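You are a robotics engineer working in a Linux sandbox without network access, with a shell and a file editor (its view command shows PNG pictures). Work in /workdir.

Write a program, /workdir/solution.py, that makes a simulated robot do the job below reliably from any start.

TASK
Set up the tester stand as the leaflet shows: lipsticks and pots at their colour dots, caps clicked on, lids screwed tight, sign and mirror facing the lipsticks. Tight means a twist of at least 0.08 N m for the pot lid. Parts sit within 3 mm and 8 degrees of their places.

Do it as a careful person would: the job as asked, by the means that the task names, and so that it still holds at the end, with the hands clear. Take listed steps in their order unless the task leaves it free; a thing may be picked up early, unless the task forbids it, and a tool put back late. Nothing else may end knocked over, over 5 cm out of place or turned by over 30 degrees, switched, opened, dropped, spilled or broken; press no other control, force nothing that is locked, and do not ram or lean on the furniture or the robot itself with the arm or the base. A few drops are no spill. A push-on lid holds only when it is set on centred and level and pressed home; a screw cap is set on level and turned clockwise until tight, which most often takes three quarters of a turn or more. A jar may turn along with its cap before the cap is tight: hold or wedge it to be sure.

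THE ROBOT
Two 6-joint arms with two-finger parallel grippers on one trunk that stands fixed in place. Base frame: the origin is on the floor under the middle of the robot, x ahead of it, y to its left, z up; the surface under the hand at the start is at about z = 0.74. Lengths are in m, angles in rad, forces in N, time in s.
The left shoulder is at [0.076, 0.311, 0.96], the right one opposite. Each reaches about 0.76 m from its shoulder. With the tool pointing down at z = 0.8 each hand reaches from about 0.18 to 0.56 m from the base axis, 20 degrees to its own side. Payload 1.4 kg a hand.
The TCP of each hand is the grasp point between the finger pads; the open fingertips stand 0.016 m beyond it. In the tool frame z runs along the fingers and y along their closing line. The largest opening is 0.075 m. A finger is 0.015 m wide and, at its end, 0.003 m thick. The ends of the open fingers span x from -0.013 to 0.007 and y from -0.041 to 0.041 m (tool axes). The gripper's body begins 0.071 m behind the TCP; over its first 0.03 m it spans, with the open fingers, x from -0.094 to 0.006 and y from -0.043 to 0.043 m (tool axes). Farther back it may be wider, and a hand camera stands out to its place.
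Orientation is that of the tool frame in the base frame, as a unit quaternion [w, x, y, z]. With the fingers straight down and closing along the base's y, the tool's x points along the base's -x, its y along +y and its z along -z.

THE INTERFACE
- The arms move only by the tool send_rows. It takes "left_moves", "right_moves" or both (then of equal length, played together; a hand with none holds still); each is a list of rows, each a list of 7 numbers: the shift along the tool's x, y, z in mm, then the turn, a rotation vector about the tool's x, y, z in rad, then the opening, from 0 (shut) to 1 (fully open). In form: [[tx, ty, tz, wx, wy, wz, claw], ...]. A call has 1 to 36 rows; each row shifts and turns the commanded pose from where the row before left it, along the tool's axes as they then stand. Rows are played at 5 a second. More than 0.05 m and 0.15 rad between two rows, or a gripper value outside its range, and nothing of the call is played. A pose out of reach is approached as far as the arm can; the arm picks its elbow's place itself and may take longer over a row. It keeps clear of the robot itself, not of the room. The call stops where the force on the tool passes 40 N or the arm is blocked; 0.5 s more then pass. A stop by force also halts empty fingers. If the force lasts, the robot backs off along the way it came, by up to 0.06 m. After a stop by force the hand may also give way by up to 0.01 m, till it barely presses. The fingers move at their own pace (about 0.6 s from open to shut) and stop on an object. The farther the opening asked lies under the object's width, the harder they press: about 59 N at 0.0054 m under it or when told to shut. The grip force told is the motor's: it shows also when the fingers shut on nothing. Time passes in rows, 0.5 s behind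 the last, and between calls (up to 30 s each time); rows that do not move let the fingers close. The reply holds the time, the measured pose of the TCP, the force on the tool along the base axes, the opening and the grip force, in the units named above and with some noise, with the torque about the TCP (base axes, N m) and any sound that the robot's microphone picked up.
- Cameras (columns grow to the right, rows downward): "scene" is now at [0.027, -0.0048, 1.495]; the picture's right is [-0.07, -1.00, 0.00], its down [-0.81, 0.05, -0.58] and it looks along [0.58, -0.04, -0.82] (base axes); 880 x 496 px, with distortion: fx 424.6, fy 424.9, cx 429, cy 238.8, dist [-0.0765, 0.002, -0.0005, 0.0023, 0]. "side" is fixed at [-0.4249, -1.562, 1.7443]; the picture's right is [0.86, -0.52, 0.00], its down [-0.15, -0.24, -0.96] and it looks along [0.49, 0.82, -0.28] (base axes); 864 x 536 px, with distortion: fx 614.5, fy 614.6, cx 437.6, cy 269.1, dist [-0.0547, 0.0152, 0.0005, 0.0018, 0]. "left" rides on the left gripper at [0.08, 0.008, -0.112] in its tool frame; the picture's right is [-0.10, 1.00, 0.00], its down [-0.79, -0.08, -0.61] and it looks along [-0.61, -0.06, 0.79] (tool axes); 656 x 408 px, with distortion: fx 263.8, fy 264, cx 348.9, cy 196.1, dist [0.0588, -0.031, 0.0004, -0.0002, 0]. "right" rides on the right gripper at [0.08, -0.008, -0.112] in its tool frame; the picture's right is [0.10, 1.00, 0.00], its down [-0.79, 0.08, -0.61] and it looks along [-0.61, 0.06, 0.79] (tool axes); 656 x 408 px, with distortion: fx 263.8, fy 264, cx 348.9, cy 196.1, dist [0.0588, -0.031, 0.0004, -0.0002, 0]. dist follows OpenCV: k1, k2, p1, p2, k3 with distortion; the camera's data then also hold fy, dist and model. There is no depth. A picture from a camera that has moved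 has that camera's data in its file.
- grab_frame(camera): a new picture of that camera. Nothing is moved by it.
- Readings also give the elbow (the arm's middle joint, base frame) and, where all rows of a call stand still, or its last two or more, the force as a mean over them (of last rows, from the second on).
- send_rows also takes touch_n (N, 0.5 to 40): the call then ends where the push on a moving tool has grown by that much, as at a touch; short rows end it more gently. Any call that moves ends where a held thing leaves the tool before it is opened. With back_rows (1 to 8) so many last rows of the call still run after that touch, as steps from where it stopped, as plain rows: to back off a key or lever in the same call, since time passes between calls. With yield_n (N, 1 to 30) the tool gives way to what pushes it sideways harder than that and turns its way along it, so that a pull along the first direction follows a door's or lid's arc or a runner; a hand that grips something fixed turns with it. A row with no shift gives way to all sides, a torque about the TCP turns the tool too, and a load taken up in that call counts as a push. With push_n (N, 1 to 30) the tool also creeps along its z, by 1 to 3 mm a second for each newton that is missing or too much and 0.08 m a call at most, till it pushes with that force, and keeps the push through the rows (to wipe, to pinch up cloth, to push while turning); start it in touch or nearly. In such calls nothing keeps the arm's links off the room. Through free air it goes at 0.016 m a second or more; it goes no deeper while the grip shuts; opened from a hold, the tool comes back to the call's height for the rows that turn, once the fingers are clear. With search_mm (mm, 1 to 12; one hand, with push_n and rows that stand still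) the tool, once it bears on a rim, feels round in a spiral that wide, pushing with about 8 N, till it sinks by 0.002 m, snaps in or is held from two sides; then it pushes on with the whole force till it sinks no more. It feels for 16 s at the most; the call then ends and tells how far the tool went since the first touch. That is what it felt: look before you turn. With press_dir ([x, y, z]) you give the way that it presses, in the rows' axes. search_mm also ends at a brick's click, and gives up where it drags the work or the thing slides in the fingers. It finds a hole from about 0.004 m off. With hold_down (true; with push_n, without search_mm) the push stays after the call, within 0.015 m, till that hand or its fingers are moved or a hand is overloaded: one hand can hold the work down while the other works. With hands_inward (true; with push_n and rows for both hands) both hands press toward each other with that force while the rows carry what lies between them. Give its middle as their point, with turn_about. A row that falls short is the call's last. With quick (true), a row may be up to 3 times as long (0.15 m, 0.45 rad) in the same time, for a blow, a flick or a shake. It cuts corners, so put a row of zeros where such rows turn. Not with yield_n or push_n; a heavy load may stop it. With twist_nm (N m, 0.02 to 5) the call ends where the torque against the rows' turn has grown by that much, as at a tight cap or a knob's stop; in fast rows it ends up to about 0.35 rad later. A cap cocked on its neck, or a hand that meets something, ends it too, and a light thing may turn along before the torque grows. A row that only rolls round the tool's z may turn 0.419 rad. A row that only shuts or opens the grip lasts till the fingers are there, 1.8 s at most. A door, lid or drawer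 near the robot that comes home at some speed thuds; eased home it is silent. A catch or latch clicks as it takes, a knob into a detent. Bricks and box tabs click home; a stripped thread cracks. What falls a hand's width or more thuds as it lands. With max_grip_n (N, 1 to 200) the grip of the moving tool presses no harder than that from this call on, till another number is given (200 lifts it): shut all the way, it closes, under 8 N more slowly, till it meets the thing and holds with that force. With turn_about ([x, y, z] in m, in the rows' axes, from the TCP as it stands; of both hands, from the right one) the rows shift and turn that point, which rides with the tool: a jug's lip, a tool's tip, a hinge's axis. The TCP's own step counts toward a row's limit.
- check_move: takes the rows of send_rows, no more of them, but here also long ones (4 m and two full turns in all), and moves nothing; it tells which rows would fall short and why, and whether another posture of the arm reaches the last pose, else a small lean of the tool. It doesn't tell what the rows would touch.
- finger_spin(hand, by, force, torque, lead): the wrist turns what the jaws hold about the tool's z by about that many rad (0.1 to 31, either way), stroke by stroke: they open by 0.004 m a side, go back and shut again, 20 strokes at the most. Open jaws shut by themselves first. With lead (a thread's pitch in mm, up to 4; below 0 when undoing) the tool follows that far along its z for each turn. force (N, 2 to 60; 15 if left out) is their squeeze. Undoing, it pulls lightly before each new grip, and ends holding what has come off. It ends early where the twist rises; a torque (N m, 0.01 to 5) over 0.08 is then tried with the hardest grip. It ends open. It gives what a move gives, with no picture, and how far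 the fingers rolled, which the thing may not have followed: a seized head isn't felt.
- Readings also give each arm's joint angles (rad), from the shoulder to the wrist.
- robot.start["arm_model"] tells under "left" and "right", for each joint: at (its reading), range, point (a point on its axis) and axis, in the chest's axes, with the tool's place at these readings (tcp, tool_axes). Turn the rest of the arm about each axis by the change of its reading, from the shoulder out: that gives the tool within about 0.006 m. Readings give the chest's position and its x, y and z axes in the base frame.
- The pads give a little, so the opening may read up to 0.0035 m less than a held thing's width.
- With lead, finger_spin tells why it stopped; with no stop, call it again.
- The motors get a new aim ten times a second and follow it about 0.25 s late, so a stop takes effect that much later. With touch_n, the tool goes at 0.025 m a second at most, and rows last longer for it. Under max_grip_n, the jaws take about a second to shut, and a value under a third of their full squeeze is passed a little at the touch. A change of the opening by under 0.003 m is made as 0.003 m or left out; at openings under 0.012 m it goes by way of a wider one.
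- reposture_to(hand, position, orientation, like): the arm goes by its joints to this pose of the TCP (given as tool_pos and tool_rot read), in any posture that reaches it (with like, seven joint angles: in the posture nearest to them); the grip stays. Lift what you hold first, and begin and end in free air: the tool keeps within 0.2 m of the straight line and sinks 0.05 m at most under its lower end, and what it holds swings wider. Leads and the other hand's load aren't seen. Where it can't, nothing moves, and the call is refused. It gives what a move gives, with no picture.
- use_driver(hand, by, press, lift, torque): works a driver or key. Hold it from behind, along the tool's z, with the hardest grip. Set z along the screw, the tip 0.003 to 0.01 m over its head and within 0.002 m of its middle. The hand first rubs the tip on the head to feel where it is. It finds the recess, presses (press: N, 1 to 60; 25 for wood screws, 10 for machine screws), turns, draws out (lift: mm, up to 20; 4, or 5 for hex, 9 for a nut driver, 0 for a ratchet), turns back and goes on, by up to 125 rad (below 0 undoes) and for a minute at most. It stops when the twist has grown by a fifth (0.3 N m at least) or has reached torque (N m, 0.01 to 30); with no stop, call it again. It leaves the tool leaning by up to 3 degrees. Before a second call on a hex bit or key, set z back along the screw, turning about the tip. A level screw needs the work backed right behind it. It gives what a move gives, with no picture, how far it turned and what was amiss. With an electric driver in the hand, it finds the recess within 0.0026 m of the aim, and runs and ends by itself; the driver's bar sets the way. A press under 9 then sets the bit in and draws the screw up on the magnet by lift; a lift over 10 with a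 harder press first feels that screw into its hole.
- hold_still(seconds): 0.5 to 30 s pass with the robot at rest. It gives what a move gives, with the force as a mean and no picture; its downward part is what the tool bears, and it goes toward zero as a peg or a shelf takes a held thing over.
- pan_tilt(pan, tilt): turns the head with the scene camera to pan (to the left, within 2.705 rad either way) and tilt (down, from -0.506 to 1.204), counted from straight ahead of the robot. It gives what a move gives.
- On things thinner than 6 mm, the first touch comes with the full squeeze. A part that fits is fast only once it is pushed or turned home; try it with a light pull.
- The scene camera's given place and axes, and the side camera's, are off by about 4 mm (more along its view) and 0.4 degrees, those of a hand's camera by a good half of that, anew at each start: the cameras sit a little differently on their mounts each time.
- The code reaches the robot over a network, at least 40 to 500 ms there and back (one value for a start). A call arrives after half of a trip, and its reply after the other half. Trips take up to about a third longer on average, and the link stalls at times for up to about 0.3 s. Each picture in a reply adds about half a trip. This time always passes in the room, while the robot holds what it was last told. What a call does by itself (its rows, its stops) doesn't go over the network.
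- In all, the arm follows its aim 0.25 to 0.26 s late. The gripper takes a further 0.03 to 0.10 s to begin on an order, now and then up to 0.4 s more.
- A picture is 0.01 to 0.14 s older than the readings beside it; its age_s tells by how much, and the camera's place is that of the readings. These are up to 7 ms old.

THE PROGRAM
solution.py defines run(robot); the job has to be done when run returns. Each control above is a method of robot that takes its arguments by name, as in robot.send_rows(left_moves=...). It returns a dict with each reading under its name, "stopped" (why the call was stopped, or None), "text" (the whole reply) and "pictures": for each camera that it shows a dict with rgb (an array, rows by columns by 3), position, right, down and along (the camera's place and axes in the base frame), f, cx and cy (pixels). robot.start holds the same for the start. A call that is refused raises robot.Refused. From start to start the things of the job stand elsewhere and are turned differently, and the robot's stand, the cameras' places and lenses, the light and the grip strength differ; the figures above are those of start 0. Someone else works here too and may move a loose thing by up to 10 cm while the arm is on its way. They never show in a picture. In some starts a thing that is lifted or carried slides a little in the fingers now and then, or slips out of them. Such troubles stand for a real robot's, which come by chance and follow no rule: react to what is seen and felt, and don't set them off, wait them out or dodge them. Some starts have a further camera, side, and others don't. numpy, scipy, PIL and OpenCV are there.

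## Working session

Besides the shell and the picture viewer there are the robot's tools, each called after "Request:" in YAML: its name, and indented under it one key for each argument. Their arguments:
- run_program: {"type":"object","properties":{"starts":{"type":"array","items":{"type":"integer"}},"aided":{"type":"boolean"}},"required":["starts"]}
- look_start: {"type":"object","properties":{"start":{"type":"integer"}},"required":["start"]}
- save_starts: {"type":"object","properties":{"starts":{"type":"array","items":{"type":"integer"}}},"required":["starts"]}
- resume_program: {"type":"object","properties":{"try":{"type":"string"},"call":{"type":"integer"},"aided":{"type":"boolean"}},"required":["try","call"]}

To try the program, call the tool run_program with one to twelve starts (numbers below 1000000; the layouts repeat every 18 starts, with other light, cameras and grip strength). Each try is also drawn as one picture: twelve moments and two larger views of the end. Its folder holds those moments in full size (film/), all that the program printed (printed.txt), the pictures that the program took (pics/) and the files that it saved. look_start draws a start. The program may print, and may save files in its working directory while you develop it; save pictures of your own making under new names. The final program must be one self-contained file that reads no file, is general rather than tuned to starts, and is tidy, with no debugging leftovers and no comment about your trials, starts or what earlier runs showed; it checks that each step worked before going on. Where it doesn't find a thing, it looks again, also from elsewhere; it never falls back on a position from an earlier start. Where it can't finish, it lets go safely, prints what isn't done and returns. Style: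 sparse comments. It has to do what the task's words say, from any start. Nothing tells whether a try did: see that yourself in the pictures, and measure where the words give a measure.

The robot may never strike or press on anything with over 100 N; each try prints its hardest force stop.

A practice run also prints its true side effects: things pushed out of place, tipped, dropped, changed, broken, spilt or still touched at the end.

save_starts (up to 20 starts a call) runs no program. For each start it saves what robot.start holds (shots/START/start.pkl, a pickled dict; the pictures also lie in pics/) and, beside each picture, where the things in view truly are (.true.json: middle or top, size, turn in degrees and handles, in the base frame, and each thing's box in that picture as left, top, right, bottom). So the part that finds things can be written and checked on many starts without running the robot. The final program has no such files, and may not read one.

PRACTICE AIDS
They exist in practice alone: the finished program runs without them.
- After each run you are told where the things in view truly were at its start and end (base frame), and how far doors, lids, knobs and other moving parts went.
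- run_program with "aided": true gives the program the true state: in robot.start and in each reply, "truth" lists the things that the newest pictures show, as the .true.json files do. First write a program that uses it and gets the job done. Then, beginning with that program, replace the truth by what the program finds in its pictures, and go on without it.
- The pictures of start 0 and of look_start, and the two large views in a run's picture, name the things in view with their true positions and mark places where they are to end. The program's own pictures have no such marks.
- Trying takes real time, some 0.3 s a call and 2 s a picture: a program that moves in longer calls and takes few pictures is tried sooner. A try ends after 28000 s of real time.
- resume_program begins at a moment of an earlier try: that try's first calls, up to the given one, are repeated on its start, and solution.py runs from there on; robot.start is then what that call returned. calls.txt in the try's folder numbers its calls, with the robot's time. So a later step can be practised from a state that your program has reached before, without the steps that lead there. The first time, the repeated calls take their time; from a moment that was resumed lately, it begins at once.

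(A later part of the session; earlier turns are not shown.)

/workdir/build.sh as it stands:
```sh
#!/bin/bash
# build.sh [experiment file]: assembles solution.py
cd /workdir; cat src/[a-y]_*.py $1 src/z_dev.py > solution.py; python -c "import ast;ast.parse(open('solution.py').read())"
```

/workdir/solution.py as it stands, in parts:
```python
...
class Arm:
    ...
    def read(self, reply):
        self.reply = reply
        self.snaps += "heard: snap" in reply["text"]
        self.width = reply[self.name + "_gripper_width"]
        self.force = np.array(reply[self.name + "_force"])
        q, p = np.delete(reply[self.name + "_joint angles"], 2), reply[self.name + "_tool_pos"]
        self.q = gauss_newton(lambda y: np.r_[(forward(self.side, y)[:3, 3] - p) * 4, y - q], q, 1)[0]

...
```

```bash
cd /workdir; ls; wc -l src/*.py; ./build.sh; python -c "import ast;ast.parse(open('solution.py').read())"; ls runs | tail -5
```

```text
all8.sh
build.sh
calX.npy
colours.pkl
dg.py
dims.py
ed.py
exp
explib.py
fl.py
jl.py
kin.py
lg.py
lib.py
mont.py
o1.txt
o2.txt
old
ov.py
p1.py
pics
pv.py
recal.pkl
rp.py
runs
shots
sightings.pkl
sl.py
sm.py
solution.py
src
standfit.pkl
standfit.py
standfit2.pkl
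start0
t.py
t10.py
t11.py
t12.py
t13.py
t2.py
t20.py
t21.py
t22.py
t23.py
t3.py
t4.py
t5.py
t6.py
t7.py
t8.py
t9.py
v
views.pkl
vis0.py
    91 src/a_base.py
   213 src/b_arm.py
   175 src/c_view.py
   157 src/d_stand.py
   219 src/e_parts.py
   159 src/e_search.py
    58 src/f_space.py
   201 src/g_kinds.py
   177 src/h_cell.py
   174 src/i_plan.py
    52 src/j_stand.py
   148 src/k_hand.py
   185 src/l_fit.py
   200 src/m_job.py
   115 src/z_dev.py
  2324 total
038_start4
038_start6
038_start7
039_start0
999_replay
```

```bash
cd /workdir; cat src/m_job.py src/l_fit.py
```

```text
# ---------------------------------------------------------------- the job

class Job(Fitter):
    def __init__(self, robot):
        super().__init__(robot)
        self.tight, self.troubles = set(), 0

    def prepare(self):
        for arm in self.arms.values():
            arm.anchor()
            arm.opening = OPEN
            self.park(arm)
        view = self.locate_stand()
        for name, arm in self.arms.items():
            self.sight_fingers(arm)
            self.sight_stand(arm, SIGHTS)
            self.survey(arm, [kind for kind in KINDS if kind.hand == name], [view])

    def shift_stand(self, goal):
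        plans = [plan for arm in self.arms.values() if (plan := plan_shift(self.table, arm, goal))]
        if not plans:
            raise Setback("the stand is out of reach")
        cost, arm, path, grip, opening, width = min(plans, key=lambda plan: plan[0])
        print("stand grip", arm.name, cost, grip[:3, 3], np.degrees(np.arccos(-grip[2, 2])), width)
        arm.opening = opening
        self.travel(arm, shifted(path[0] @ grip, 0.03 * EZ))
        for height in (0.018, 0):
            arm.line(shifted(self.see_stand(arm.look()) @ grip, height * EZ))
        self.see_stand(arm.look())
        try:
            if abs(arm.grip(0) - width) > 0.005:
                raise Setback("the grip missed the stand")
            arm.line(shifted(arm.pose(), 0.016 * EZ))
            arm.move([shifted(T @ grip, 0.018 * EZ) for T in path[1:]], 0.02)
        finally:
            self.descend(arm, arm.pose()[2, 3] - grip[2, 3] - TABLE)
            self.release(arm, opening)

    def bring_stand(self):
        goal = work_place(self.table)
        for _ in range(5):
            off = untwist(inv(goal) @ self.table.stand)
            print("stand off", off)
            if norm(off[:2]) < 0.02 and abs(off[5]) < 0.12:
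                break
            try:
                self.shift_stand(goal)
            except Setback as setback:
                print(setback)
            self.locate_stand()
        for arm in self.arms.values():
            self.sight_stand(arm, SIGHTS[:3])

    def shows_in(self, arm, seat):
        """Whether the hand camera finds the right part in the seat; if not at once, then from elsewhere."""
        part = Part(seat.kind, self.table.stand @ seat.T)
        views = [arm.look()]
        for again in (False, True):
            for view in self.look_round(arm, part, views)[1:] if again else views:
                part.T = self.table.stand @ seat.T
                seen, score = fit_shape(part.shape.sunk(seat.depth), self.table.unhidden(view, part), part.T, np.eye(3),
                                        (0.0014, 0.0014, 0.01), (0.02, 0.02, 0.02))
                print("seated", part.kind.name, round(score, 2), ((seen - part.T)[:3, 3] * 1e3).round(1), seen[:2, 2].round(3))
                if score > 0.18 and abs((seen - part.T)[2, 3]) < 0.006:
                    return True
        return False

    def fit(self, arm, seat, spin):
        """Brings the held part into the seat; as long as it stays in the hand, a setback is tried again."""
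        way = {LIDS: self.start_thread, CAPS: self.press_on, THE_SIGN: self.slot_in, THE_MIRROR: self.slot_in}
        for tries_left in (1, 0):
            try:
                return way.get(seat.kind, self.insert)(arm, seat, spin)
            except Setback as setback:
                print("SETBACK in fit:", setback)
                if not tries_left or not self.holds_on(arm):
                    raise
                self.locate_stand()

    def place(self, arm, part, seat, plan):
        """Moves the part to its seat, or to where it can be taken better."""
        _, grasp, goal, final = self.take(arm, part, seat, plan)
        self.attempt = goal @ grasp.square
        if not final:
            return self.set_down(arm, goal)
        spin = heading((inv(self.table.stand @ seat.T) @ goal)[:3, 0])
        self.fit(arm, seat, spin)
        self.release(arm, round(grasp.width + 0.009, 3))
        part.T, part.seat = self.table.stand @ seat.T @ upright(0, 0, 0, spin), seat
        if not seat.beneath and not self.shows_in(arm, seat):
            part.seat = None
            raise Setback("the %s is not in its seat" % part.kind.name)

    def bring(self, arm, part, seat, plan):
        for _ in range(5):
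            print("=====", seat.kind.name, arm.name, "call", len(self.robot.log) - 1, self.robot.clock)
            self.place(arm, part, seat, plan)
            plan = not part.seat and Planner(self.table, arm, part).plan(seat)
            if not plan:
                break

    def choose(self, seats):
        """The arm, part, seat and plan of the easiest move toward one of these seats."""
        best = None
        for arm in sorted(self.arms.values(), key=lambda arm: arm.name != seats[0].kind.hand):
            for kind, seat in {seat.kind: seat for seat in seats[::-1]}.items():
                for part in sorted(self.table.loose(kind), key=lambda part: norm(part.middle() - arm.base)):
                    plan = Planner(self.table, arm, part).plan(seat)
                    if plan and (not best or plan[0] < best[3][0]):
                        best = arm, part, seat, plan
                    if best and best[3][0] < 1.2:
                        return best
            if best:
                return best
        return None

    def look_again(self, seats):
        """Puts down what a hand still holds, and finds the stand and the loose parts on this side anew."""
        kind, arm = seats[0].kind, self.arms[seats[0].kind.hand]
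        places = [hand.held.middle() for hand in self.arms.values() if hand.held]
        if self.troubles > 1 and any(self.table.missing(seat.kind) for seat in seats):
            places += [(x, -y * arm.side) for x, y in OUTSKIRTS]
        for hand in self.arms.values():
            self.put_aside(hand)
        view = self.locate_stand()
        self.survey(arm, [other for other in KINDS if other.hand == kind.hand], [view], places)
        for seat in seats:
            if self.table.missing(seat.kind) and not seat.beneath and self.shows_in(arm, seat):
                self.table.parts.append(Part(seat.kind, self.table.stand @ seat.T, seat))

    def make_room(self, kind):
        """The plate on this side may hide or hem in a part, so it goes to the sign's slot ahead of its turn."""
        seats = [SPARE_SLOT, *STEPS[-1]]
        if kind not in HOLDERS and not any(map(self.table.sitter, seats + STEPS[-2])):
            if choice := self.choose([seat for seat in seats if seat.kind.hand == kind.hand]):
                self.bring(*choice)

    def open_seats(self, seats):
        return [seat for seat in seats if not self.table.sitter(seat) and (not seat.beneath or self.table.sitter(seat.beneath))]

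    def loose_lids(self, seats):
        return [seat for seat in seats if seat.kind is LIDS and self.table.sitter(seat) and seat not in self.tight]

    def fill(self, seats):
        """Fills the seats, looking again after each setback, until troubles pile up without progress."""
        kind, self.troubles = seats[0].kind, 0
        unsure = kind is CAPS
        for _ in range(8 * len(seats) + 12):
            wanted, self.attempt = self.open_seats(seats), None
            if not wanted and not self.loose_lids(seats) or self.troubles > 10:
                break
            try:
                if unsure:
                    if self.troubles > (2 if kind.hand == THE_MIRROR.hand else 6):
                        self.make_room(kind)
                    self.look_again(wanted or seats)
                    unsure = False
                    mark(self)
                elif lids := self.loose_lids(seats):
                    self.tighten(self.arms[kind.hand], lids[0])
                    self.tight.add(lids[0])
                elif choice := self.choose(wanted):
                    self.bring(*choice)
                    self.troubles = 0 if choice[1].seat else self.troubles + 1
                else:
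                    self.troubles += 1
                    raise Setback("no %s is in sight and in reach" % wanted[0].kind.name)
            except Setback as setback:
                print("SETBACK", setback, "call", len(self.robot.log) - 1)
                self.table.failures += [] if self.attempt is None else [self.attempt]
                self.troubles, unsure = self.troubles + 1, True
        self.clear_hands(self.put_aside)

    def undone(self):
        seats = [seat for step in STEPS for seat in step]
        if not self.table:
            return ["everything"]
        return ([seat.kind.name + " not in place" for seat in seats if not self.table.sitter(seat)]
                + ["lid not tight"] * len(self.loose_lids(seats)))

    def clear_hands(self, *actions):
        for arm, action in itertools.product(self.arms.values(), actions):
            try:
                action(arm)
            except Setback as setback:
                print("While clearing the hands:", setback)


def run(robot):
    job = Job(robot)
    try:
        job.prepare()
        job.bring_stand()
        for seats in STEPS * 2:
            mark(job)
            job.fill(seats)
    except (Setback, robot.Refused) as trouble:
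        print("Had to stop:", trouble)
    job.clear_hands(job.put_aside, job.park)
    say("Not done: " + "; ".join(job.undone()) if job.undone() else "The tester stand is set up.")
# ---------------------------------------------------------------- seating parts

STROKE = 3.6


class Mouth:
    """Where a point of a held part's foot first meets its seat, and the tool's poses about that place (in mm)."""

    def __init__(self, job, arm, seat, spin, point=np.zeros(3)):
        self.job, self.arm, self.point = job, arm, frame(point)
        self.rim = seat.T @ upright(0, 0, seat.depth, spin) @ self.point
        self.T = job.table.stand @ self.rim

    def look(self, suspicious=False):
        self.T = self.job.see_stand(self.job.see_hold(self.arm, suspicious) if self.arm.held else self.arm.look()) @ self.rim

    def at(self, up, aside=np.zeros(3), turn=np.zeros(3)):
        return frame(self.T[:3, 3] + (aside + up * EZ) * MM, rot(turn) @ self.T[:3, :3]) @ inv(self.arm.hold @ self.point)

    def offset(self):
        return (self.arm.pose() @ self.arm.hold @ self.point - self.T)[:3, 3] / MM

    def height(self):
        return self.offset()[2]

    def report(self, tag):
        print("   ", tag, self.offset().round(1), (rotvec((self.arm.pose() @ self.arm.hold)[:3, :3] @ self.T[:3, :3].T) * 1e3).round(0), self.arm.force, self.arm.width)


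class Fitter(Hands):
    def reach(self, arm, seat):
        """How many mm the held part goes in before the fingers have to let go."""
        return min(seat.depth, apply(inv(arm.hold), hand_points(round(arm.width, 3)))[:, 2].min() - 2.5 * MM) / MM

    def tipping(self, arm, mouth, angle):
        """The side toward which the held part is best tipped over its seat, and that turn."""
        bearing = heading(arm.base - mouth.T[:3, 3])
        if not arm.held.shape.round:
            bearing -= wrap(bearing - heading(mouth.T[:3, 0]) - np.pi / 4, np.pi / 2)
        obstacles, options = self.table.obstacles(arm.held), [(9, EX, np.zeros(3))]
        for quarters, share in itertools.product((0, 2, 1, -1), (1, 0.6, 0.3)):
            side = rot((bearing + quarters * np.pi / 2) * EZ)[:, 0]
            tip = np.cross(EZ, side) * angle * share
            if all(arm.joints(mouth.at(up, turn=tip)) is not None for up in (-6, 10)):
                T = mouth.at(-6, turn=tip)
                gap = min(clearance(apply(T, hand_points(round(arm.width, 3))), obstacles, 0.007), arm.room(arm.joints(T)) - 0.015)
                options.append((0.1 * (quarters != 0) + 0.1 * (quarters % 2) - share - 150 * gap, side, tip))
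        return min(options, key=lambda option: option[0])[1:]

    def insert(self, arm, seat, spin):
        """Dips the foot's low edge into the seat, shoves it against the wall there, and rights the part as it sinks."""
        mouth = Mouth(self, arm, seat, spin)
        side, tip = self.tipping(arm, mouth, min(0.2, 0.005 / arm.width))
        self.travel(arm, mouth.at(18, -3.5 * side, tip))
        for tries, short in enumerate((3.5, 3.5, 5.5, 2, 4.5)):
            mouth.look(tries > 0)
            arm.move([mouth.at(7, -short * side, tip)], CREEP, learn=True)
            arm.move([mouth.at(-2, -short * side, tip)], CREEP)
            mouth.report("touch")
            shove = arm.wrist_step((0.008 + arm.width / 2) * side)
            for way in [(-2, 1)], [(-7, 1), (-7, 0.2)]:
                arm.drive([arm.nearest(mouth.at(up, -short * side, tip)) + share * shove for up, share in way], CREEP)
                mouth.report("shoved")
            if mouth.height() < -2.2 and norm(mouth.offset()[:2]) < 6:
                reach = self.reach(arm, seat)
                arm.move([mouth.at(-min(8, reach), turn=tip / 2), mouth.at(-reach - 0.5)], CREEP)
                mouth.report("end")
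                if mouth.height() < -0.6 * reach and norm(mouth.offset()[:2]) < 5:
                    return
            print("RETRY")
            arm.move([shifted(arm.pose(), (8 - min(mouth.height(), 0)) * MM * EZ), mouth.at(18, -3.5 * side, tip)], SLOW)
        raise Setback("the %s does not go in" % seat.kind.name)

    def slot_in(self, arm, seat, spin):
        """Lands one corner of the plate on the rail, shoves it into the slot and to the slot's end, and lowers the rest."""
        half, end = seat.kind.shape.size[0] / 2, np.sign(arm.hold[0, 0])
        mouth = Mouth(self, arm, seat, spin, end * half * EX)
        along, side = end * mouth.T[:3, 0], -self.table.stand[:3, 1]
        dip, tip = np.cross(EZ, along) * 0.006 / half, np.cross(EZ, side) * 0.22
        for short, onward in ((3, 5), (4, 7), (2, 9), (5.5, 7), (1, 11), (4, 9)):
            self.travel(arm, mouth.at(25, -35 * side))
            mouth.look()
            self.see_plate(arm)
            aside = -short * side - 5 * along
            arm.line(mouth.at(20, aside, dip + tip))
            mouth.look()
            arm.move([mouth.at(9, aside, dip + tip)], CREEP, learn=True)
            mouth.report("hover")
            arm.move([mouth.at(-8, aside, dip + tip)], CREEP)
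            mouth.report("touch")
            shove = arm.wrist_step(0.012 * side)
            for up, turn, share in ((-8, dip + tip, 1), (-9, dip + tip / 2, 0.7), (-11, dip, 0.3), (-11, dip, 0)):
                arm.drive([arm.nearest(mouth.at(up, -5 * along, turn)) + share * shove], CREEP)
                mouth.report("shoved")
            if mouth.height() < -5.5 and abs(mouth.offset() @ side) < 5.5:
                shove = arm.wrist_step(onward * MM * along)
                for up, turn in ((-12, dip), (-14, dip / 2), (-16, 0 * dip)):
                    arm.drive([arm.nearest(mouth.at(up, turn=turn)) + shove], CREEP)
                    mouth.report("end")
                arm.move([mouth.at(-seat.depth / MM - 4)], CREEP)
                mouth.report("home")
                if (arm.pose() @ arm.hold - mouth.T)[2, 3] < -0.012 and mouth.height() < -12 and abs(mouth.offset() @ side) < 5.5:
                    return
            print("RETRY")
            arm.line(shifted(arm.pose(), 0.03 * EZ), CREEP)
        raise Setback("the %s does not go in" % seat.kind.name)

    def wound_back(self, arm, seat):
        """The mouth of a lid's seat, turned so that the wrist has a whole stroke before it."""
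        mouths = [Mouth(self, arm, seat, spin) for spin in np.arange(0, 2 * np.pi, 0.05)]
        return min(mouths, key=lambda mouth: 9 if (q := arm.joints(mouth.at(0))) is None else abs(arm.side * q[5] + STROKE / 2))

    def start_thread(self, arm, seat, spin):
        mouth = self.wound_back(arm, seat)
        for tries in range(4):
            self.travel(arm, mouth.at(20))
            mouth.look(tries > 0)
            arm.move([mouth.at(7)], CREEP, learn=True)
            mouth.look()
            arm.line(mouth.at(3), CREEP)
            mouth.report("hover")
            arm.move([mouth.at(-7)], CREEP)
            mouth.report("down")
            arm.move([mouth.at(-7 - 0.45 * turn, turn=-turn * EZ) for turn in np.linspace(0.3, STROKE, 12)], SLOW)
            mouth.report("turned")
            if mouth.height() < -1.8:
                return
            print("RETRY")
        raise Setback("the lid does not find its thread")

    def tighten(self, arm, seat):
        """Turns the lid on, stroke by stroke, until the wrist trails by what a twist of some 0.2 N m takes."""
        arm.hold = inv(Grasp(*LIDS.holds[0], pointing(0, 0)).square)
        mouth = self.wound_back(arm, seat)
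        for _ in range(5):
            arm.opening = 0.05
            self.travel(arm, mouth.at(20))
            mouth.look()
            arm.move([mouth.at(5, turn=0.02 * EZ)], SLOW)
            friction = arm.side * (arm.q - arm.command)[5]
            arm.line(mouth.at(-3.5))
            turn = strain = 0
            if abs(arm.grip(0, 30) - LID.size[0]) < 1.8 * MM:
                mouth.report("gripped")
                while turn < STROKE and strain < 0.03:
                    turn += 0.25 if strain < 0.016 else 0.1
                    arm.move([mouth.at(-4.5, turn=-turn * EZ)], SLOW)
                    strain = max(strain - 0.004, arm.side * (arm.command - arm.q)[5] - friction)
                    if strain > 0.017: print("      ", round(turn, 2), round(strain * 1e3), arm.reply[arm.name + "_wrist_torque"][2], mouth.offset().round(1))
            print("    stroke", turn, round(friction * 1e3), round(strain * 1e3), arm.width)
            gone = arm.width < 0.031
            self.release(arm, 0.05)
            if gone:
                self.table.sitter(seat).seat = None
                raise Setback("the lid is not on its pot")
            if strain >= 0.03:
                return
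        raise Setback("the lid does not get tight")

    def press_on(self, arm, seat, spin):
        """Threads the cap over the stick and its tube, and pushes until it is heard to snap."""
        mouth, snaps = Mouth(self, arm, seat, spin), arm.snaps
        for tries in range(4):
            self.travel(arm, mouth.at(22))
            mouth.look(tries > 0)
            arm.move([mouth.at(8)], CREEP, learn=True)
            mouth.look()
            for depth in (14, 27, 36, 43):
                arm.line(mouth.at(-depth), CREEP)
                mouth.report(depth)
                if mouth.height() > 9 - depth:
                    break
            if mouth.height() < -31:
                arm.grip(0)
                for force in (10, 16, 20, 24, 28):
                    if arm.snaps == snaps:
                        arm.push(-force * EZ)
                        mouth.report(force)
                if arm.snaps > snaps:
                    return
            print("RETRY")
            arm.line(mouth.at(10), CREEP)
        raise Setback("the cap does not snap on")
```

Request:
run_program:
  starts: [3,5,8,9,10,11]

```text
start 3: the program ran to its end; ended at 2397 s after 1158 calls; force stops 0; side effects: tester cap0 is still touched; picture: runs/040_start3/film.png
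truly, at the start (base frame, m): tester stand middle [0.49, -0.04, 0.76], turned -90.0 degrees; tester lipstick middle [0.48, 0.215, 0.78], turned -90.0 degrees; tester lipstick middle [0.428, 0.341, 0.78], turned 149.0 degrees; tester lipstick middle [0.443, 0.187, 0.78], turned 72.0 degrees; tester lipstick middle [0.48, 0.265, 0.78], turned -90.0 degrees; tester lipstick middle [0.389, 0.211, 0.78], turned 142.0 degrees; cream pot middle [0.425, -0.39, 0.764], turned -90.0 degrees; cream pot middle [0.425, -0.25, 0.764], turned -90.0 degrees; cream pot middle [0.425, -0.32, 0.764], turned -90.0 degrees; swab cup middle [0.671, -0.221, 0.757], turned 101.0 degrees; tester sign middle [0.605, 0.24, 0.796], turned -90.0 degrees; tester mirror middle [0.605, -0.365, 0.796], turned -90.0 degrees; lipstick cap middle [0.57, 0.331, 0.756], turned 59.0 degrees; lipstick cap middle [0.54, 0.27, 0.767], turned 0.0 degrees; lipstick cap middle [0.516, 0.23, 0.756], turned -56.0 degrees; lipstick cap middle [0.573, 0.179, 0.756], turned 151.0 degrees
truly, at the end (base frame, m): tester stand middle [0.319, -0.04, 0.76], turned -92.0 degrees; tester lipstick middle [0.274, 0.061, 0.784], turned 25.0 degrees; tester lipstick middle [0.273, 0.011, 0.784], turned 117.0 degrees; tester lipstick middle [0.27, -0.039, 0.784], turned 117.0 degrees; tester lipstick middle [0.268, -0.089, 0.784], turned -163.0 degrees; tester lipstick middle [0.267, -0.138, 0.784], turned 59.0 degrees; cream pot middle [0.33, 0.057, 0.778], turned -4.0 degrees; cream pot middle [0.328, -0.007, 0.778], turned -4.0 degrees; cream pot middle [0.325, -0.071, 0.778], turned -4.0 degrees; swab cup middle [0.323, -0.138, 0.794], turned -142.0 degrees; tester sign middle [0.608, 0.24, 0.796], turned -90.0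 degrees; tester mirror middle [0.605, -0.365, 0.796], turned -90.0 degrees; lipstick cap middle [0.575, 0.328, 0.756], turned -37.0 degrees; lipstick cap middle [0.274, 0.061, 0.803], turned 148.0 degrees; lipstick cap middle [0.27, -0.039, 0.803], turned -174.0 degrees; lipstick cap middle [0.572, 0.177, 0.756], turned -116.0 degrees
Not done: cap not in place; cap not in place; mirror not in place; sign not in place

start 5: the program ran to its end; ended at 2195 s after 1161 calls; force stops 0; side effects: none; picture: runs/040_start5/film.png
truly, at the start (base frame, m): tester stand middle [0.54, -0.09, 0.76], turned -90.0 degrees; tester lipstick middle [0.53, 0.165, 0.78], turned -90.0 degrees; tester lipstick middle [0.339, 0.199, 0.774], turned -159.0 degrees; tester lipstick middle [0.464, 0.081, 0.78], turned 149.0 degrees; tester lipstick middle [0.546, 0.236, 0.78], turned 116.0 degrees; tester lipstick middle [0.283, 0.199, 0.774], turned -158.0 degrees; cream pot middle [0.475, -0.44, 0.764], turned -90.0 degrees; cream pot middle [0.475, -0.271, 0.764], turned 57.0 degrees; cream pot middle [0.465, -0.382, 0.764], turned 86.0 degrees; swab cup middle [0.73, -0.338, 0.757], turned 82.0 degrees; tester sign middle [0.655, 0.19, 0.796], turned -90.0 degrees; tester mirror middle [0.655, -0.415, 0.796], turned -90.0 degrees; lipstick cap middle [0.594, 0.29, 0.756], turned 167.0 degrees; lipstick cap middle [0.59, 0.22, 0.767], turned 0.0 degrees; lipstick cap middle [0.609, 0.17, 0.756], turned -156.0 degrees; lipstick cap middle [0.592, 0.097, 0.756], turned 135.0 degrees
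truly, at the end (base frame, m): tester stand middle [0.323, -0.067, 0.76], turned -91.0 degrees; tester lipstick middle [0.277, 0.034, 0.784], turned -11.0 degrees; tester lipstick middle [0.276, -0.017, 0.784], turned 130.0 degrees; tester lipstick middle [0.275, -0.066, 0.784], turned 94.0 degrees; tester lipstick middle [0.275, -0.117, 0.784], turned 43.0 degrees; tester lipstick middle [0.274, -0.167, 0.784], turned 170.0 degrees; cream pot middle [0.333, 0.031, 0.778], turned -3.0 degrees; cream pot middle [0.332, -0.033, 0.778], turned 177.0 degrees; cream pot middle [0.331, -0.097, 0.778], turned 87.0 degrees; swab cup middle [0.33, -0.166, 0.794], turned 117.0 degrees; tester sign middle [0.386, -0.019, 0.81], turned -91.0 degrees; tester mirror middle [0.384, -0.155, 0.81], turned -91.0 degrees; lipstick cap middle [0.275, -0.066, 0.803], turned 86.0 degrees; lipstick cap middle [0.277, 0.034, 0.803], turned -110.0 degrees; lipstick cap middle [0.274, -0.167, 0.803], turned 83.0 degrees; lipstick cap middle [0.275, -0.117, 0.803], turned -59.0 degrees
The tester stand is set up.

start 8: the program ran to its end; ended at 2701 s after 1520 calls; force stops 0; side effects: none; picture: runs/040_start8/film.png
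truly, at the start (base frame, m): tester stand middle [0.53, -0.101, 0.76], turned 89.0 degrees; tester lipstick middle [0.552, 0.155, 0.78], turned -80.0 degrees; tester lipstick middle [0.29, 0.227, 0.774], turned -30.0 degrees; tester lipstick middle [0.498, 0.049, 0.761], turned -124.0 degrees; tester lipstick middle [0.53, 0.215, 0.78], turned -90.0 degrees; tester lipstick middle [0.503, 0.166, 0.78], turned -61.0 degrees; cream pot middle [0.475, -0.44, 0.764], turned -90.0 degrees; cream pot middle [0.474, -0.291, 0.764], turned 33.0 degrees; cream pot middle [0.462, -0.356, 0.764], turned -106.0 degrees; swab cup middle [0.742, -0.342, 0.757], turned 92.0 degrees; tester sign middle [0.655, 0.19, 0.796], turned -90.0 degrees; tester mirror middle [0.655, -0.415, 0.796], turned -90.0 degrees; lipstick cap middle [0.59, 0.27, 0.767], turned 0.0 degrees; lipstick cap middle [0.599, 0.23, 0.756], turned -53.0 degrees; lipstick cap middle [0.59, 0.165, 0.767], turned 0.0 degrees; lipstick cap middle [0.608, 0.059, 0.75], turned -64.0 degrees
truly, at the end (base frame, m): tester stand middle [0.338, -0.057, 0.76], turned -94.0 degrees; tester lipstick middle [0.297, 0.047, 0.784], turned -58.0 degrees; tester lipstick middle [0.294, -0.004, 0.784], turned -23.0 degrees; tester lipstick middle [0.29, -0.053, 0.784], turned 82.0 degrees; tester lipstick middle [0.285, -0.104, 0.784], turned -142.0 degrees; tester lipstick middle [0.282, -0.154, 0.784], turned 150.0 degrees; cream pot middle [0.353, 0.04, 0.778], turned -7.0 degrees; cream pot middle [0.349, -0.023, 0.778], turned 86.0 degrees; cream pot middle [0.343, -0.088, 0.778], turned -7.0 degrees; swab cup middle [0.339, -0.156, 0.794], turned 64.0 degrees; tester sign middle [0.351, 0.248, 0.79], turned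 -4.0 degrees; tester mirror middle [0.393, -0.148, 0.81], turned -95.0 degrees; lipstick cap middle [0.294, -0.004, 0.803], turned -77.0 degrees; lipstick cap middle [0.285, -0.104, 0.803], turned 35.0 degrees; lipstick cap middle [0.29, -0.053, 0.803], turned -52.0 degrees; lipstick cap middle [0.282, -0.154, 0.803], turned -62.0 degrees
The tester stand is set up.

start 9: the program ran to its end; ended at 2796 s after 1488 calls; force stops 0; side effects: none; picture: runs/040_start9/film.png
truly, at the start (base frame, m): tester stand middle [0.54, -0.09, 0.76], turned -90.0 degrees; tester lipstick middle [0.537, 0.171, 0.78], turned -91.0 degrees; tester lipstick middle [0.335, 0.211, 0.774], turned 13.0 degrees; tester lipstick middle [0.476, 0.122, 0.78], turned -91.0 degrees; tester lipstick middle [0.538, 0.221, 0.78], turned -91.0 degrees; tester lipstick middle [0.392, 0.192, 0.774], turned -69.0 degrees; cream pot middle [0.475, -0.44, 0.764], turned -90.0 degrees; cream pot middle [0.492, -0.269, 0.764], turned 87.0 degrees; cream pot middle [0.473, -0.36, 0.764], turned -166.0 degrees; swab cup middle [0.702, -0.467, 0.774], turned 42.0 degrees; tester sign middle [0.663, 0.193, 0.796], turned -91.0 degrees; tester mirror middle [0.655, -0.415, 0.796], turned -90.0 degrees; lipstick cap middle [0.624, 0.284, 0.756], turned 94.0 degrees; lipstick cap middle [0.582, 0.219, 0.756], turned 96.0 degrees; lipstick cap middle [0.597, 0.169, 0.767], turned -1.0 degrees; lipstick cap middle [0.596, 0.114, 0.767], turned -1.0 degrees
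truly, at the end (base frame, m): tester stand middle [0.336, -0.056, 0.76], turned -90.0 degrees; tester lipstick middle [0.288, 0.044, 0.784], turned 9.0 degrees; tester lipstick middle [0.288, -0.007, 0.784], turned -36.0 degrees; tester lipstick middle [0.288, -0.055, 0.784], turned -107.0 degrees; tester lipstick middle [0.288, -0.106, 0.784], turned -161.0 degrees; tester lipstick middle [0.287, -0.157, 0.784], turned -159.0 degrees; cream pot middle [0.344, 0.042, 0.778], turned -3.0 degrees; cream pot middle [0.344, -0.022, 0.778], turned 88.0 degrees; cream pot middle [0.343, -0.086, 0.778], turned 177.0 degrees; swab cup middle [0.71, -0.467, 0.774], turned 40.0 degrees; tester sign middle [0.398, -0.008, 0.81], turned -90.0 degrees; tester mirror middle [0.341, -0.298, 0.79], turned -179.0 degrees; lipstick cap middle [0.287, -0.157, 0.803], turned 126.0 degrees; lipstick cap middle [0.288, -0.055, 0.803], turned -28.0 degrees; lipstick cap middle [0.288, 0.044, 0.803], turned -108.0 degrees; lipstick cap middle [0.288, -0.007, 0.803], turned -71.0 degrees
Not done: swab cup not in place

start 10: the program ran to its end; ended at 2081 s after 1233 calls; force stops 0; side effects: none; picture: runs/040_start10/film.png
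truly, at the start (base frame, m): tester stand middle [0.54, -0.09, 0.76], turned -90.0 degrees; tester lipstick middle [0.53, 0.165, 0.78], turned -90.0 degrees; tester lipstick middle [0.293, 0.255, 0.774], turned -30.0 degrees; tester lipstick middle [0.456, 0.134, 0.78], turned 25.0 degrees; tester lipstick middle [0.53, 0.215, 0.78], turned -90.0 degrees; tester lipstick middle [0.47, 0.19, 0.78], turned -90.0 degrees; cream pot middle [0.465, -0.441, 0.764], turned -90.0 degrees; cream pot middle [0.473, -0.305, 0.764], turned -60.0 degrees; cream pot middle [0.465, -0.371, 0.764], turned -90.0 degrees; swab cup middle [0.644, -0.326, 0.78], turned -156.0 degrees; tester sign middle [0.655, 0.19, 0.796], turned -90.0 degrees; tester mirror middle [0.645, -0.416, 0.796], turned -90.0 degrees; lipstick cap middle [0.574, 0.275, 0.756], turned -52.0 degrees; lipstick cap middle [0.573, 0.209, 0.756], turned -160.0 degrees; lipstick cap middle [0.564, 0.16, 0.756], turned 120.0 degrees; lipstick cap middle [0.619, 0.074, 0.755], turned -35.0 degrees
truly, at the end (base frame, m): tester stand middle [0.325, -0.068, 0.76], turned -92.0 degrees; tester lipstick middle [0.281, 0.034, 0.784], turned -143.0 degrees; tester lipstick middle [0.279, -0.016, 0.784], turned -62.0 degrees; tester lipstick middle [0.276, -0.066, 0.784], turned -49.0 degrees; tester lipstick middle [0.274, -0.115, 0.784], turned -161.0 degrees; tester lipstick middle [0.273, -0.166, 0.784], turned -164.0 degrees; cream pot middle [0.336, 0.03, 0.778], turned -4.0 degrees; cream pot middle [0.334, -0.034, 0.778], turned -94.0 degrees; cream pot middle [0.331, -0.098, 0.778], turned -94.0 degrees; swab cup middle [0.329, -0.167, 0.794], turned -130.0 degrees; tester sign middle [0.388, -0.021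, 0.81], turned -92.0 degrees; tester mirror middle [0.383, -0.157, 0.81], turned -93.0 degrees; lipstick cap middle [0.273, -0.166, 0.803], turned -65.0 degrees; lipstick cap middle [0.276, -0.066, 0.803], turned 96.0 degrees; lipstick cap middle [0.279, -0.016, 0.803], turned 51.0 degrees; lipstick cap middle [0.274, -0.115, 0.803], turned 33.0 degrees
The tester stand is set up.

start 11: the program ran to its end; ended at 3767 s after 1884 calls; force stops 0; side effects: none; picture: runs/040_start11/film.png
truly, at the start (base frame, m): tester stand middle [0.49, 0.01, 0.76], turned -90.0 degrees; tester lipstick middle [0.48, 0.265, 0.78], turned -90.0 degrees; tester lipstick middle [0.341, 0.36, 0.749], turned -86.0 degrees; tester lipstick middle [0.442, 0.222, 0.78], turned 56.0 degrees; tester lipstick middle [0.48, 0.315, 0.78], turned -90.0 degrees; tester lipstick middle [0.243, 0.267, 0.774], turned -79.0 degrees; cream pot middle [0.429, -0.36, 0.764], turned 154.0 degrees; cream pot middle [0.444, -0.185, 0.764], turned -140.0 degrees; cream pot middle [0.425, -0.27, 0.764], turned -90.0 degrees; swab cup middle [0.69, -0.353, 0.757], turned -88.0 degrees; tester sign middle [0.605, 0.29, 0.796], turned -90.0 degrees; tester mirror middle [0.605, -0.315, 0.796], turned -90.0 degrees; lipstick cap middle [0.54, 0.37, 0.767], turned 0.0 degrees; lipstick cap middle [0.54, 0.32, 0.767], turned 0.0 degrees; lipstick cap middle [0.54, 0.265, 0.767], turned 0.0 degrees; lipstick cap middle [0.573, 0.222, 0.756], turned -140.0 degrees
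truly, at the end (base frame, m): tester stand middle [0.357, 0.01, 0.76], turned -86.0 degrees; tester lipstick middle [0.303, 0.107, 0.784], turned 79.0 degrees; tester lipstick middle [0.306, 0.058, 0.784], turned 113.0 degrees; tester lipstick middle [0.309, 0.007, 0.784], turned -9.0 degrees; tester lipstick middle [0.313, -0.042, 0.784], turned -125.0 degrees; tester lipstick middle [0.316, -0.092, 0.784], turned -107.0 degrees; cream pot middle [0.358, 0.109, 0.778], turned 93.0 degrees; cream pot middle [0.363, 0.045, 0.778], turned -178.0 degrees; cream pot middle [0.367, -0.019, 0.778], turned -88.0 degrees; swab cup middle [0.373, -0.087, 0.794], turned 22.0 degrees; tester sign middle [0.315, 0.291, 0.79], turned 3.0 degrees; tester mirror middle [0.425, -0.072, 0.81], turned -86.0 degrees; lipstick cap middle [0.309, 0.007, 0.803], turned -34.0 degrees; lipstick cap middle [0.303, 0.107, 0.803], turned -19.0 degrees; lipstick cap middle [0.306, 0.058, 0.803], turned 33.0 degrees; lipstick cap middle [0.313, -0.042, 0.803], turned -48.0 degrees
Not done: sign not in place
```

```bash
cd /workdir; python sm.py 040_start3 040_start8 040_start9 040_start11 2>&1 | cut -c1-220 | head -230
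```

```text
040_start11 blu83 [SLID5] yel105 gre127 lid149 lid220 lid292 swa383 [STOPPED 401 stopped in row 28 (right hand): the held thing left the tool; the co] [!arm was stopped on its way: stopped in row 28 (right hand): the hel

040_start3 blu82 [RETRY]x2 yel116 gre138 [RETRY]x2 lid172 lid259 [SLID14] lid330 swa400 swa420 [!a pose is out of reach@423] swa435 swa452 [RETRY] pur480 pin504 [RETRY]x5 [!in fit: the pink lipstick does not go in] [RETR

040_start8 blu83 [RETRY]x5 [!in fit: the blue pot does not go in] [RETRY]x5 [!in fit: the blue pot does not go in] [!blue pot does not go in@160] blu182 yel204 gre226 [RETRY] lid254 [NOTE doubt] [!lid gone@268] lid281 li

040_start9 blu98 yel120 [RETRY] gre148 [RETRY] lid176 lid246 lid317 lid333 swa401 [!swab cup gone@408] [!no swab cup is in sight and in reach@420] mir420 <0.1,-2.4> <0.29,5.> [!no swab cup is in sight and in reach@472] [
```

View /workdir/runs/040_start8/film.png

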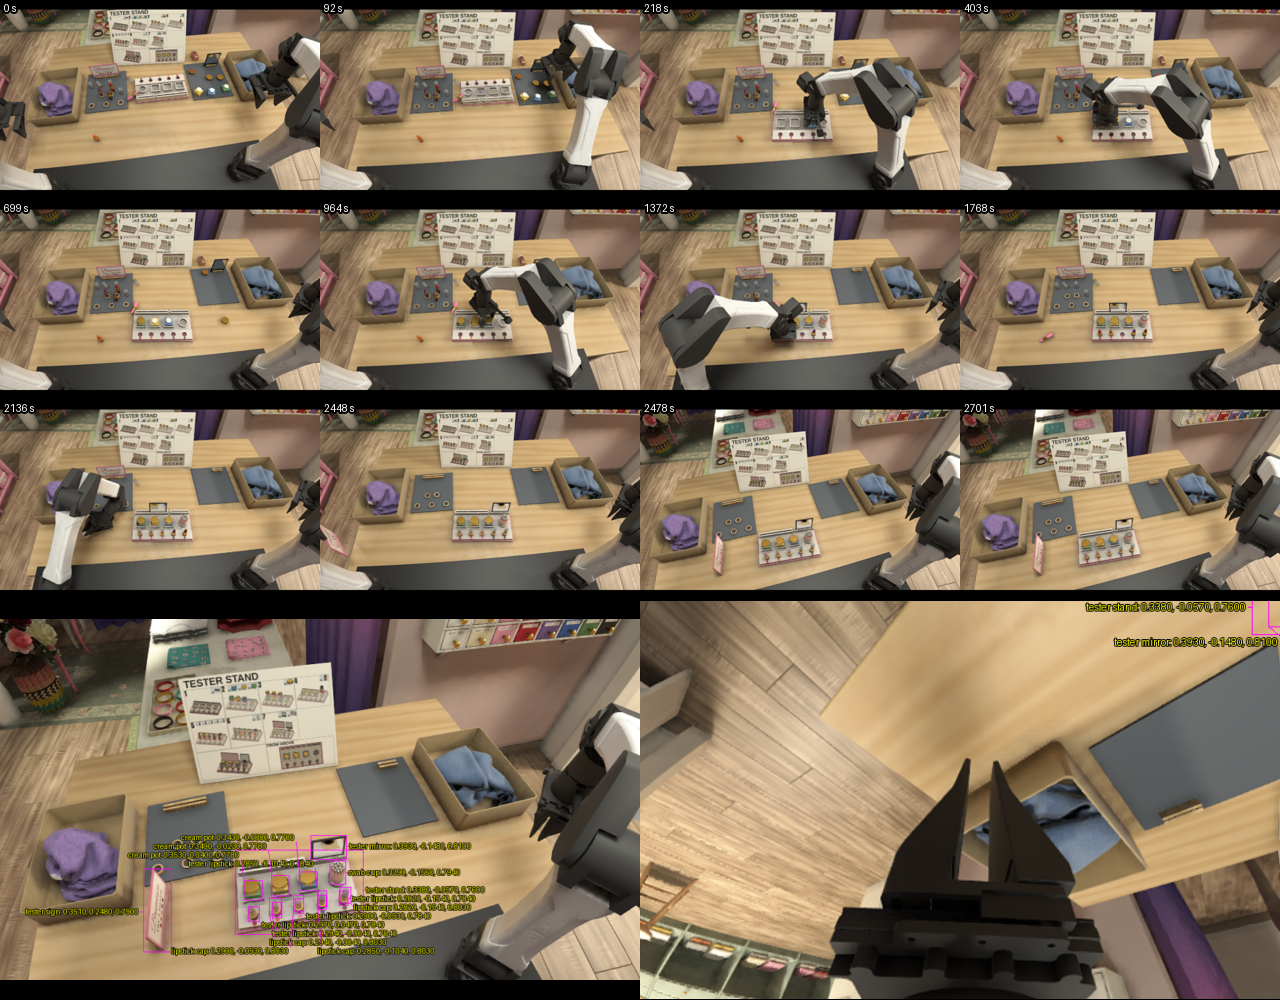

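```bash
cd /workdir; python sm.py 040_start3 040_start5 040_start8 040_start9 040_start10 040_start11 2>&1 | cut -c1-2600
```

```text
040_start10 blu82 yel104 [RETRY]x2 gre138 [RETRY] lid166 lid253 lid341 lid361 swa430 [RETRY]x5 [!in fit: the swab cup does not go in] [RETRY]x5 [!in fit: the swab cup does not go in] [!swab cup does not go in@511] swa533 [RETRY] pur570 [RETRY] pin600 ora622 [RETRY]x4 red668 [RETRY]x3 bro708 cap743 cap759 cap779 cap804 cap824 cap844 cap869 [!a pose is out of reach@876] cap889 cap904 cap924 [RETRY] cap958 cap982 [SHORT] [REFUSED reposture_to it found no way there; nothing moved] [!arm was stopped on its way: the arm fell short@987] cap999 [!a pose is out of reach@1006] cap1019 [!grip missed the cap@1034] cap1047 cap1064 cap1081 [RETRY] cap1114 cap1130 mir1155 sig1190 [The tester stand is set up.] [cpu 116 calls 1233]

040_start11 blu83 [SLID5] yel105 gre127 lid149 lid220 lid292 swa383 [STOPPED 401 stopped in row 28 (right hand): the held thing left the tool; the co] [!arm was stopped on its way: stopped in row 28 (right hand): the held thing left] swa417 swa433 pur455 [RETRY] [SLID4] [NOTE slide taken] [RETRY]x4 [!in fit: the purple lipstick does not go in] [RETRY] [SLID-4] [NOTE slide taken] [RETRY]x3 pin538 [RETRY]x5 [!in fit: the pink lipstick does not go in] red595 [RETRY]x5 [!in fit: the red lipstick does not go in] [RETRY]x5 [!in fit: the red lipstick does not go in] [!red lipstick does not go in@672] red694 [RETRY]x5 [!in fit: the red lipstick does not go in] [STOPPED 741 stopped in row 26 (left hand): the held thing left the tool; the com] [!in fit: the arm was stopped on its way: stopped in row 26 (left hand): the held] [!arm was stopped on its way: stopped in row 26 (left hand): the held thing left ] ora759 ora775 ora791 [RETRY]x2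 bro827 [RETRY]x4 red873 red889 [STOPPED 904 stopped in row 4 (left hand): the held thing left the tool; the comm] red910 [!red lipstick gone@916] red929 red945 [RETRY] cap986 cap1011 cap1036 cap1061 cap1081 cap1103 cap1120 cap1145 cap1165 [RETRY]x2 mir1213 sig1254 [RETRY]x6 [!in fit: the sign does not go in] ... <0.0,0.> <0.08,0.> <0.16,0.1> [!no sign is in sight and in reach@1881] [Not done: sign not in place] [cpu 186 calls 1885]

040_start3 blu82 [RETRY]x2 yel116 gre138 [RETRY]x2 lid172 lid259 [SLID14] lid330 swa400 swa420 [!a pose is out of reach@423] swa435 swa452 [RETRY] pur480 pin504 [RETRY]x5 [!in fit: the pink lipstick does not go in] [RETRY]x5 [!in fit: the pink lipstick does not go in] [!pink lipstick does not go in@581] ora605 [RETRY] red633 [RETRY]x5 [!in fit: the red lipstick does not go in] [RETRY]x5 [!in fit: the red lipstick does not go in] [!red lipstick does not go in@710] bro734 [RETRY]x5 [!in fit: the brown lipstick does not go in] [RETRY]x5 [!in fit: the brown lipstick does not go in] [!brown lipstick does not go in@813] red835 pin857 bro879 [RETRY]x2 cap926 cap951 cap967 cap987 cap1013 cap1029 cap1045 cap1070 [!a pose is out of reach@1085] [!a pose is out of reach@1087] [!a pose is out of reach@1088] [!a pose is out of reach@1089] [!a pose is out of reach@1090] [!a pose is out of reach@1091] [!a pose is out of reach@1092] sig1092 [!a pose is out of reach@1092] sig1092 [!a pose is out of reach@1092] sig1092 [!a pose is out of reach@1092] sig1092 [!a pose is out of reach@1092] [While clearing the hands: a pose is out of reach] mir1093 ... [!a pose is out of reach@1152] [!a pose is out of reach@1153] [!a pose is out of reach@1154] [While clearing the hands: a pose is out of reach]x3 [Not done: cap not in place; cap not in place; mirror not in place;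 sign not in p] [cpu 144 calls 1159]

040_start5 blu82 yel108 gre130 lid152 lid220 lid290 swa358 swa388 swa404 swa424 pur451 [SLID4] pin475 [RETRY]x5 [!in fit: the pink lipstick does not go in] ora538 [RETRY]x5 [!in fit: the orange lipstick does not go in] [RETRY] red601 [RETRY]x5 [!in fit: the red lipstick does not go in] [RETRY]x5 [!in fit: the red lipstick does not go in] [!red lipstick does not go in@688] red710 bro732 [RETRY]x4 cap792 [RETRY] cap824 cap844 cap867 cap892 [NOTE doubt] cap932 cap956 [RETRY]x2 cap998 cap1014 cap1039 cap1055 mir1080 sig1121 [The tester stand is set up.] [cpu 113 calls 1162]

040_start8 blu83 [RETRY]x5 [!in fit: the blue pot does not go in] [RETRY]x5 [!in fit: the blue pot does not go in] [!blue pot does not go in@160] blu182 yel204 gre226 [RETRY] lid254 [NOTE doubt] [!lid gone@268] lid281 lid365 [STOPPED 377 stopped in row 19 (right hand): the held thing left the tool; the co] [!arm was stopped on its way: stopped in row 19 (right hand): the held thing left] lid393 lid476 lid492 [!no swab cup is in sight and in reach@583] [!no swab cup is in sight and in reach@596] mir596 swa647 swa663 swa679 pur701 ora725 red747 [RETRY]x5 [!in fit: the red lipstick does not go in] [RETRY] bro810 [SLID-5] [RETRY]x5 [!in fit: the brown lipstick does not go in] [RETRY]x5 [!in fit: the brown lipstick does not go in] [!brown lipstick does not go in@895] bro917 [RETRY] pin950 pin966 [SHORT] [!arm was stopped on its way: the arm fell short@973] pin985 [STOPPED 997 stopped in row 7 (left hand): the held thing left the tool; the comm] [!arm was stopped on its way: stopped in row 7 (left hand): the held thing left t] pin1013 pin1033 [RETRY] cap1074 cap1099 cap1124 cap1149 cap1171 cap1192 cap1217 cap1237 mir1262 sig1297 [RETRY]x6 [!in fit: the sign does not go in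] [!in fit: the stand gone] [!stand gone@1407] ... <0.0,0.> <0.11,-0.4> <0.09,-0.5> [!no sign is in sight and in reach@1487] [The tester stand is set up.] [cpu 169 calls 1521]

040_start9 blu98 yel120 [RETRY] gre148 [RETRY] lid176 lid246 lid317 lid333 swa401 [!swab cup gone@408] [!no swab cup is in sight and in reach@420] mir420 <0.1,-2.4> <0.29,5.> [!no swab cup is in sight and in reach@472] [!no swab cup is in sight and in reach@485] [!no swab cup is in sight and in reach@498] [!no swab cup is in sight and in reach@510] pur510 [RETRY] pin539 [RETRY]x5 [!in fit: the pink lipstick does not go in] [RETRY]x5 [!in fit: the pink lipstick does not go in] [!pink lipstick does not go in@620] ora642 [RETRY]x2 red676 [RETRY]x5 [!in fit: the red lipstick does not go in] [RETRY]x5 [!in fit: the red lipstick does not go in] [!red lipstick does not go in@759] red783 pin805 [RETRY]x3 bro845 cap880 cap905 cap937 cap953 cap978 cap1004 cap1021 cap1044 cap1069 cap1095 cap1115 [RETRY] mir1148 [RETRY]x6 [!in fit: the mirror does not go in] [RETRY]x6 [!in fit: the mirror does not go in] [!mirror does not go in@1327] mir1351 [!grip missed the mirror@1369] <0.0,0.> <0.05,0.> sig1387 [!no swab cup is in sight and in reach@1421] [!no swab cup is in sight and in reach@1435] [!no swab cup is in sight and in reach@1448] [!no swab cup is in sight and in reach@1460] [!no swab cup is in sight and in reach@1473] [!no swab cup is in sight and in reach@1486] [Not done: swab cup not in place] [cpu 166 calls 1489]
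```

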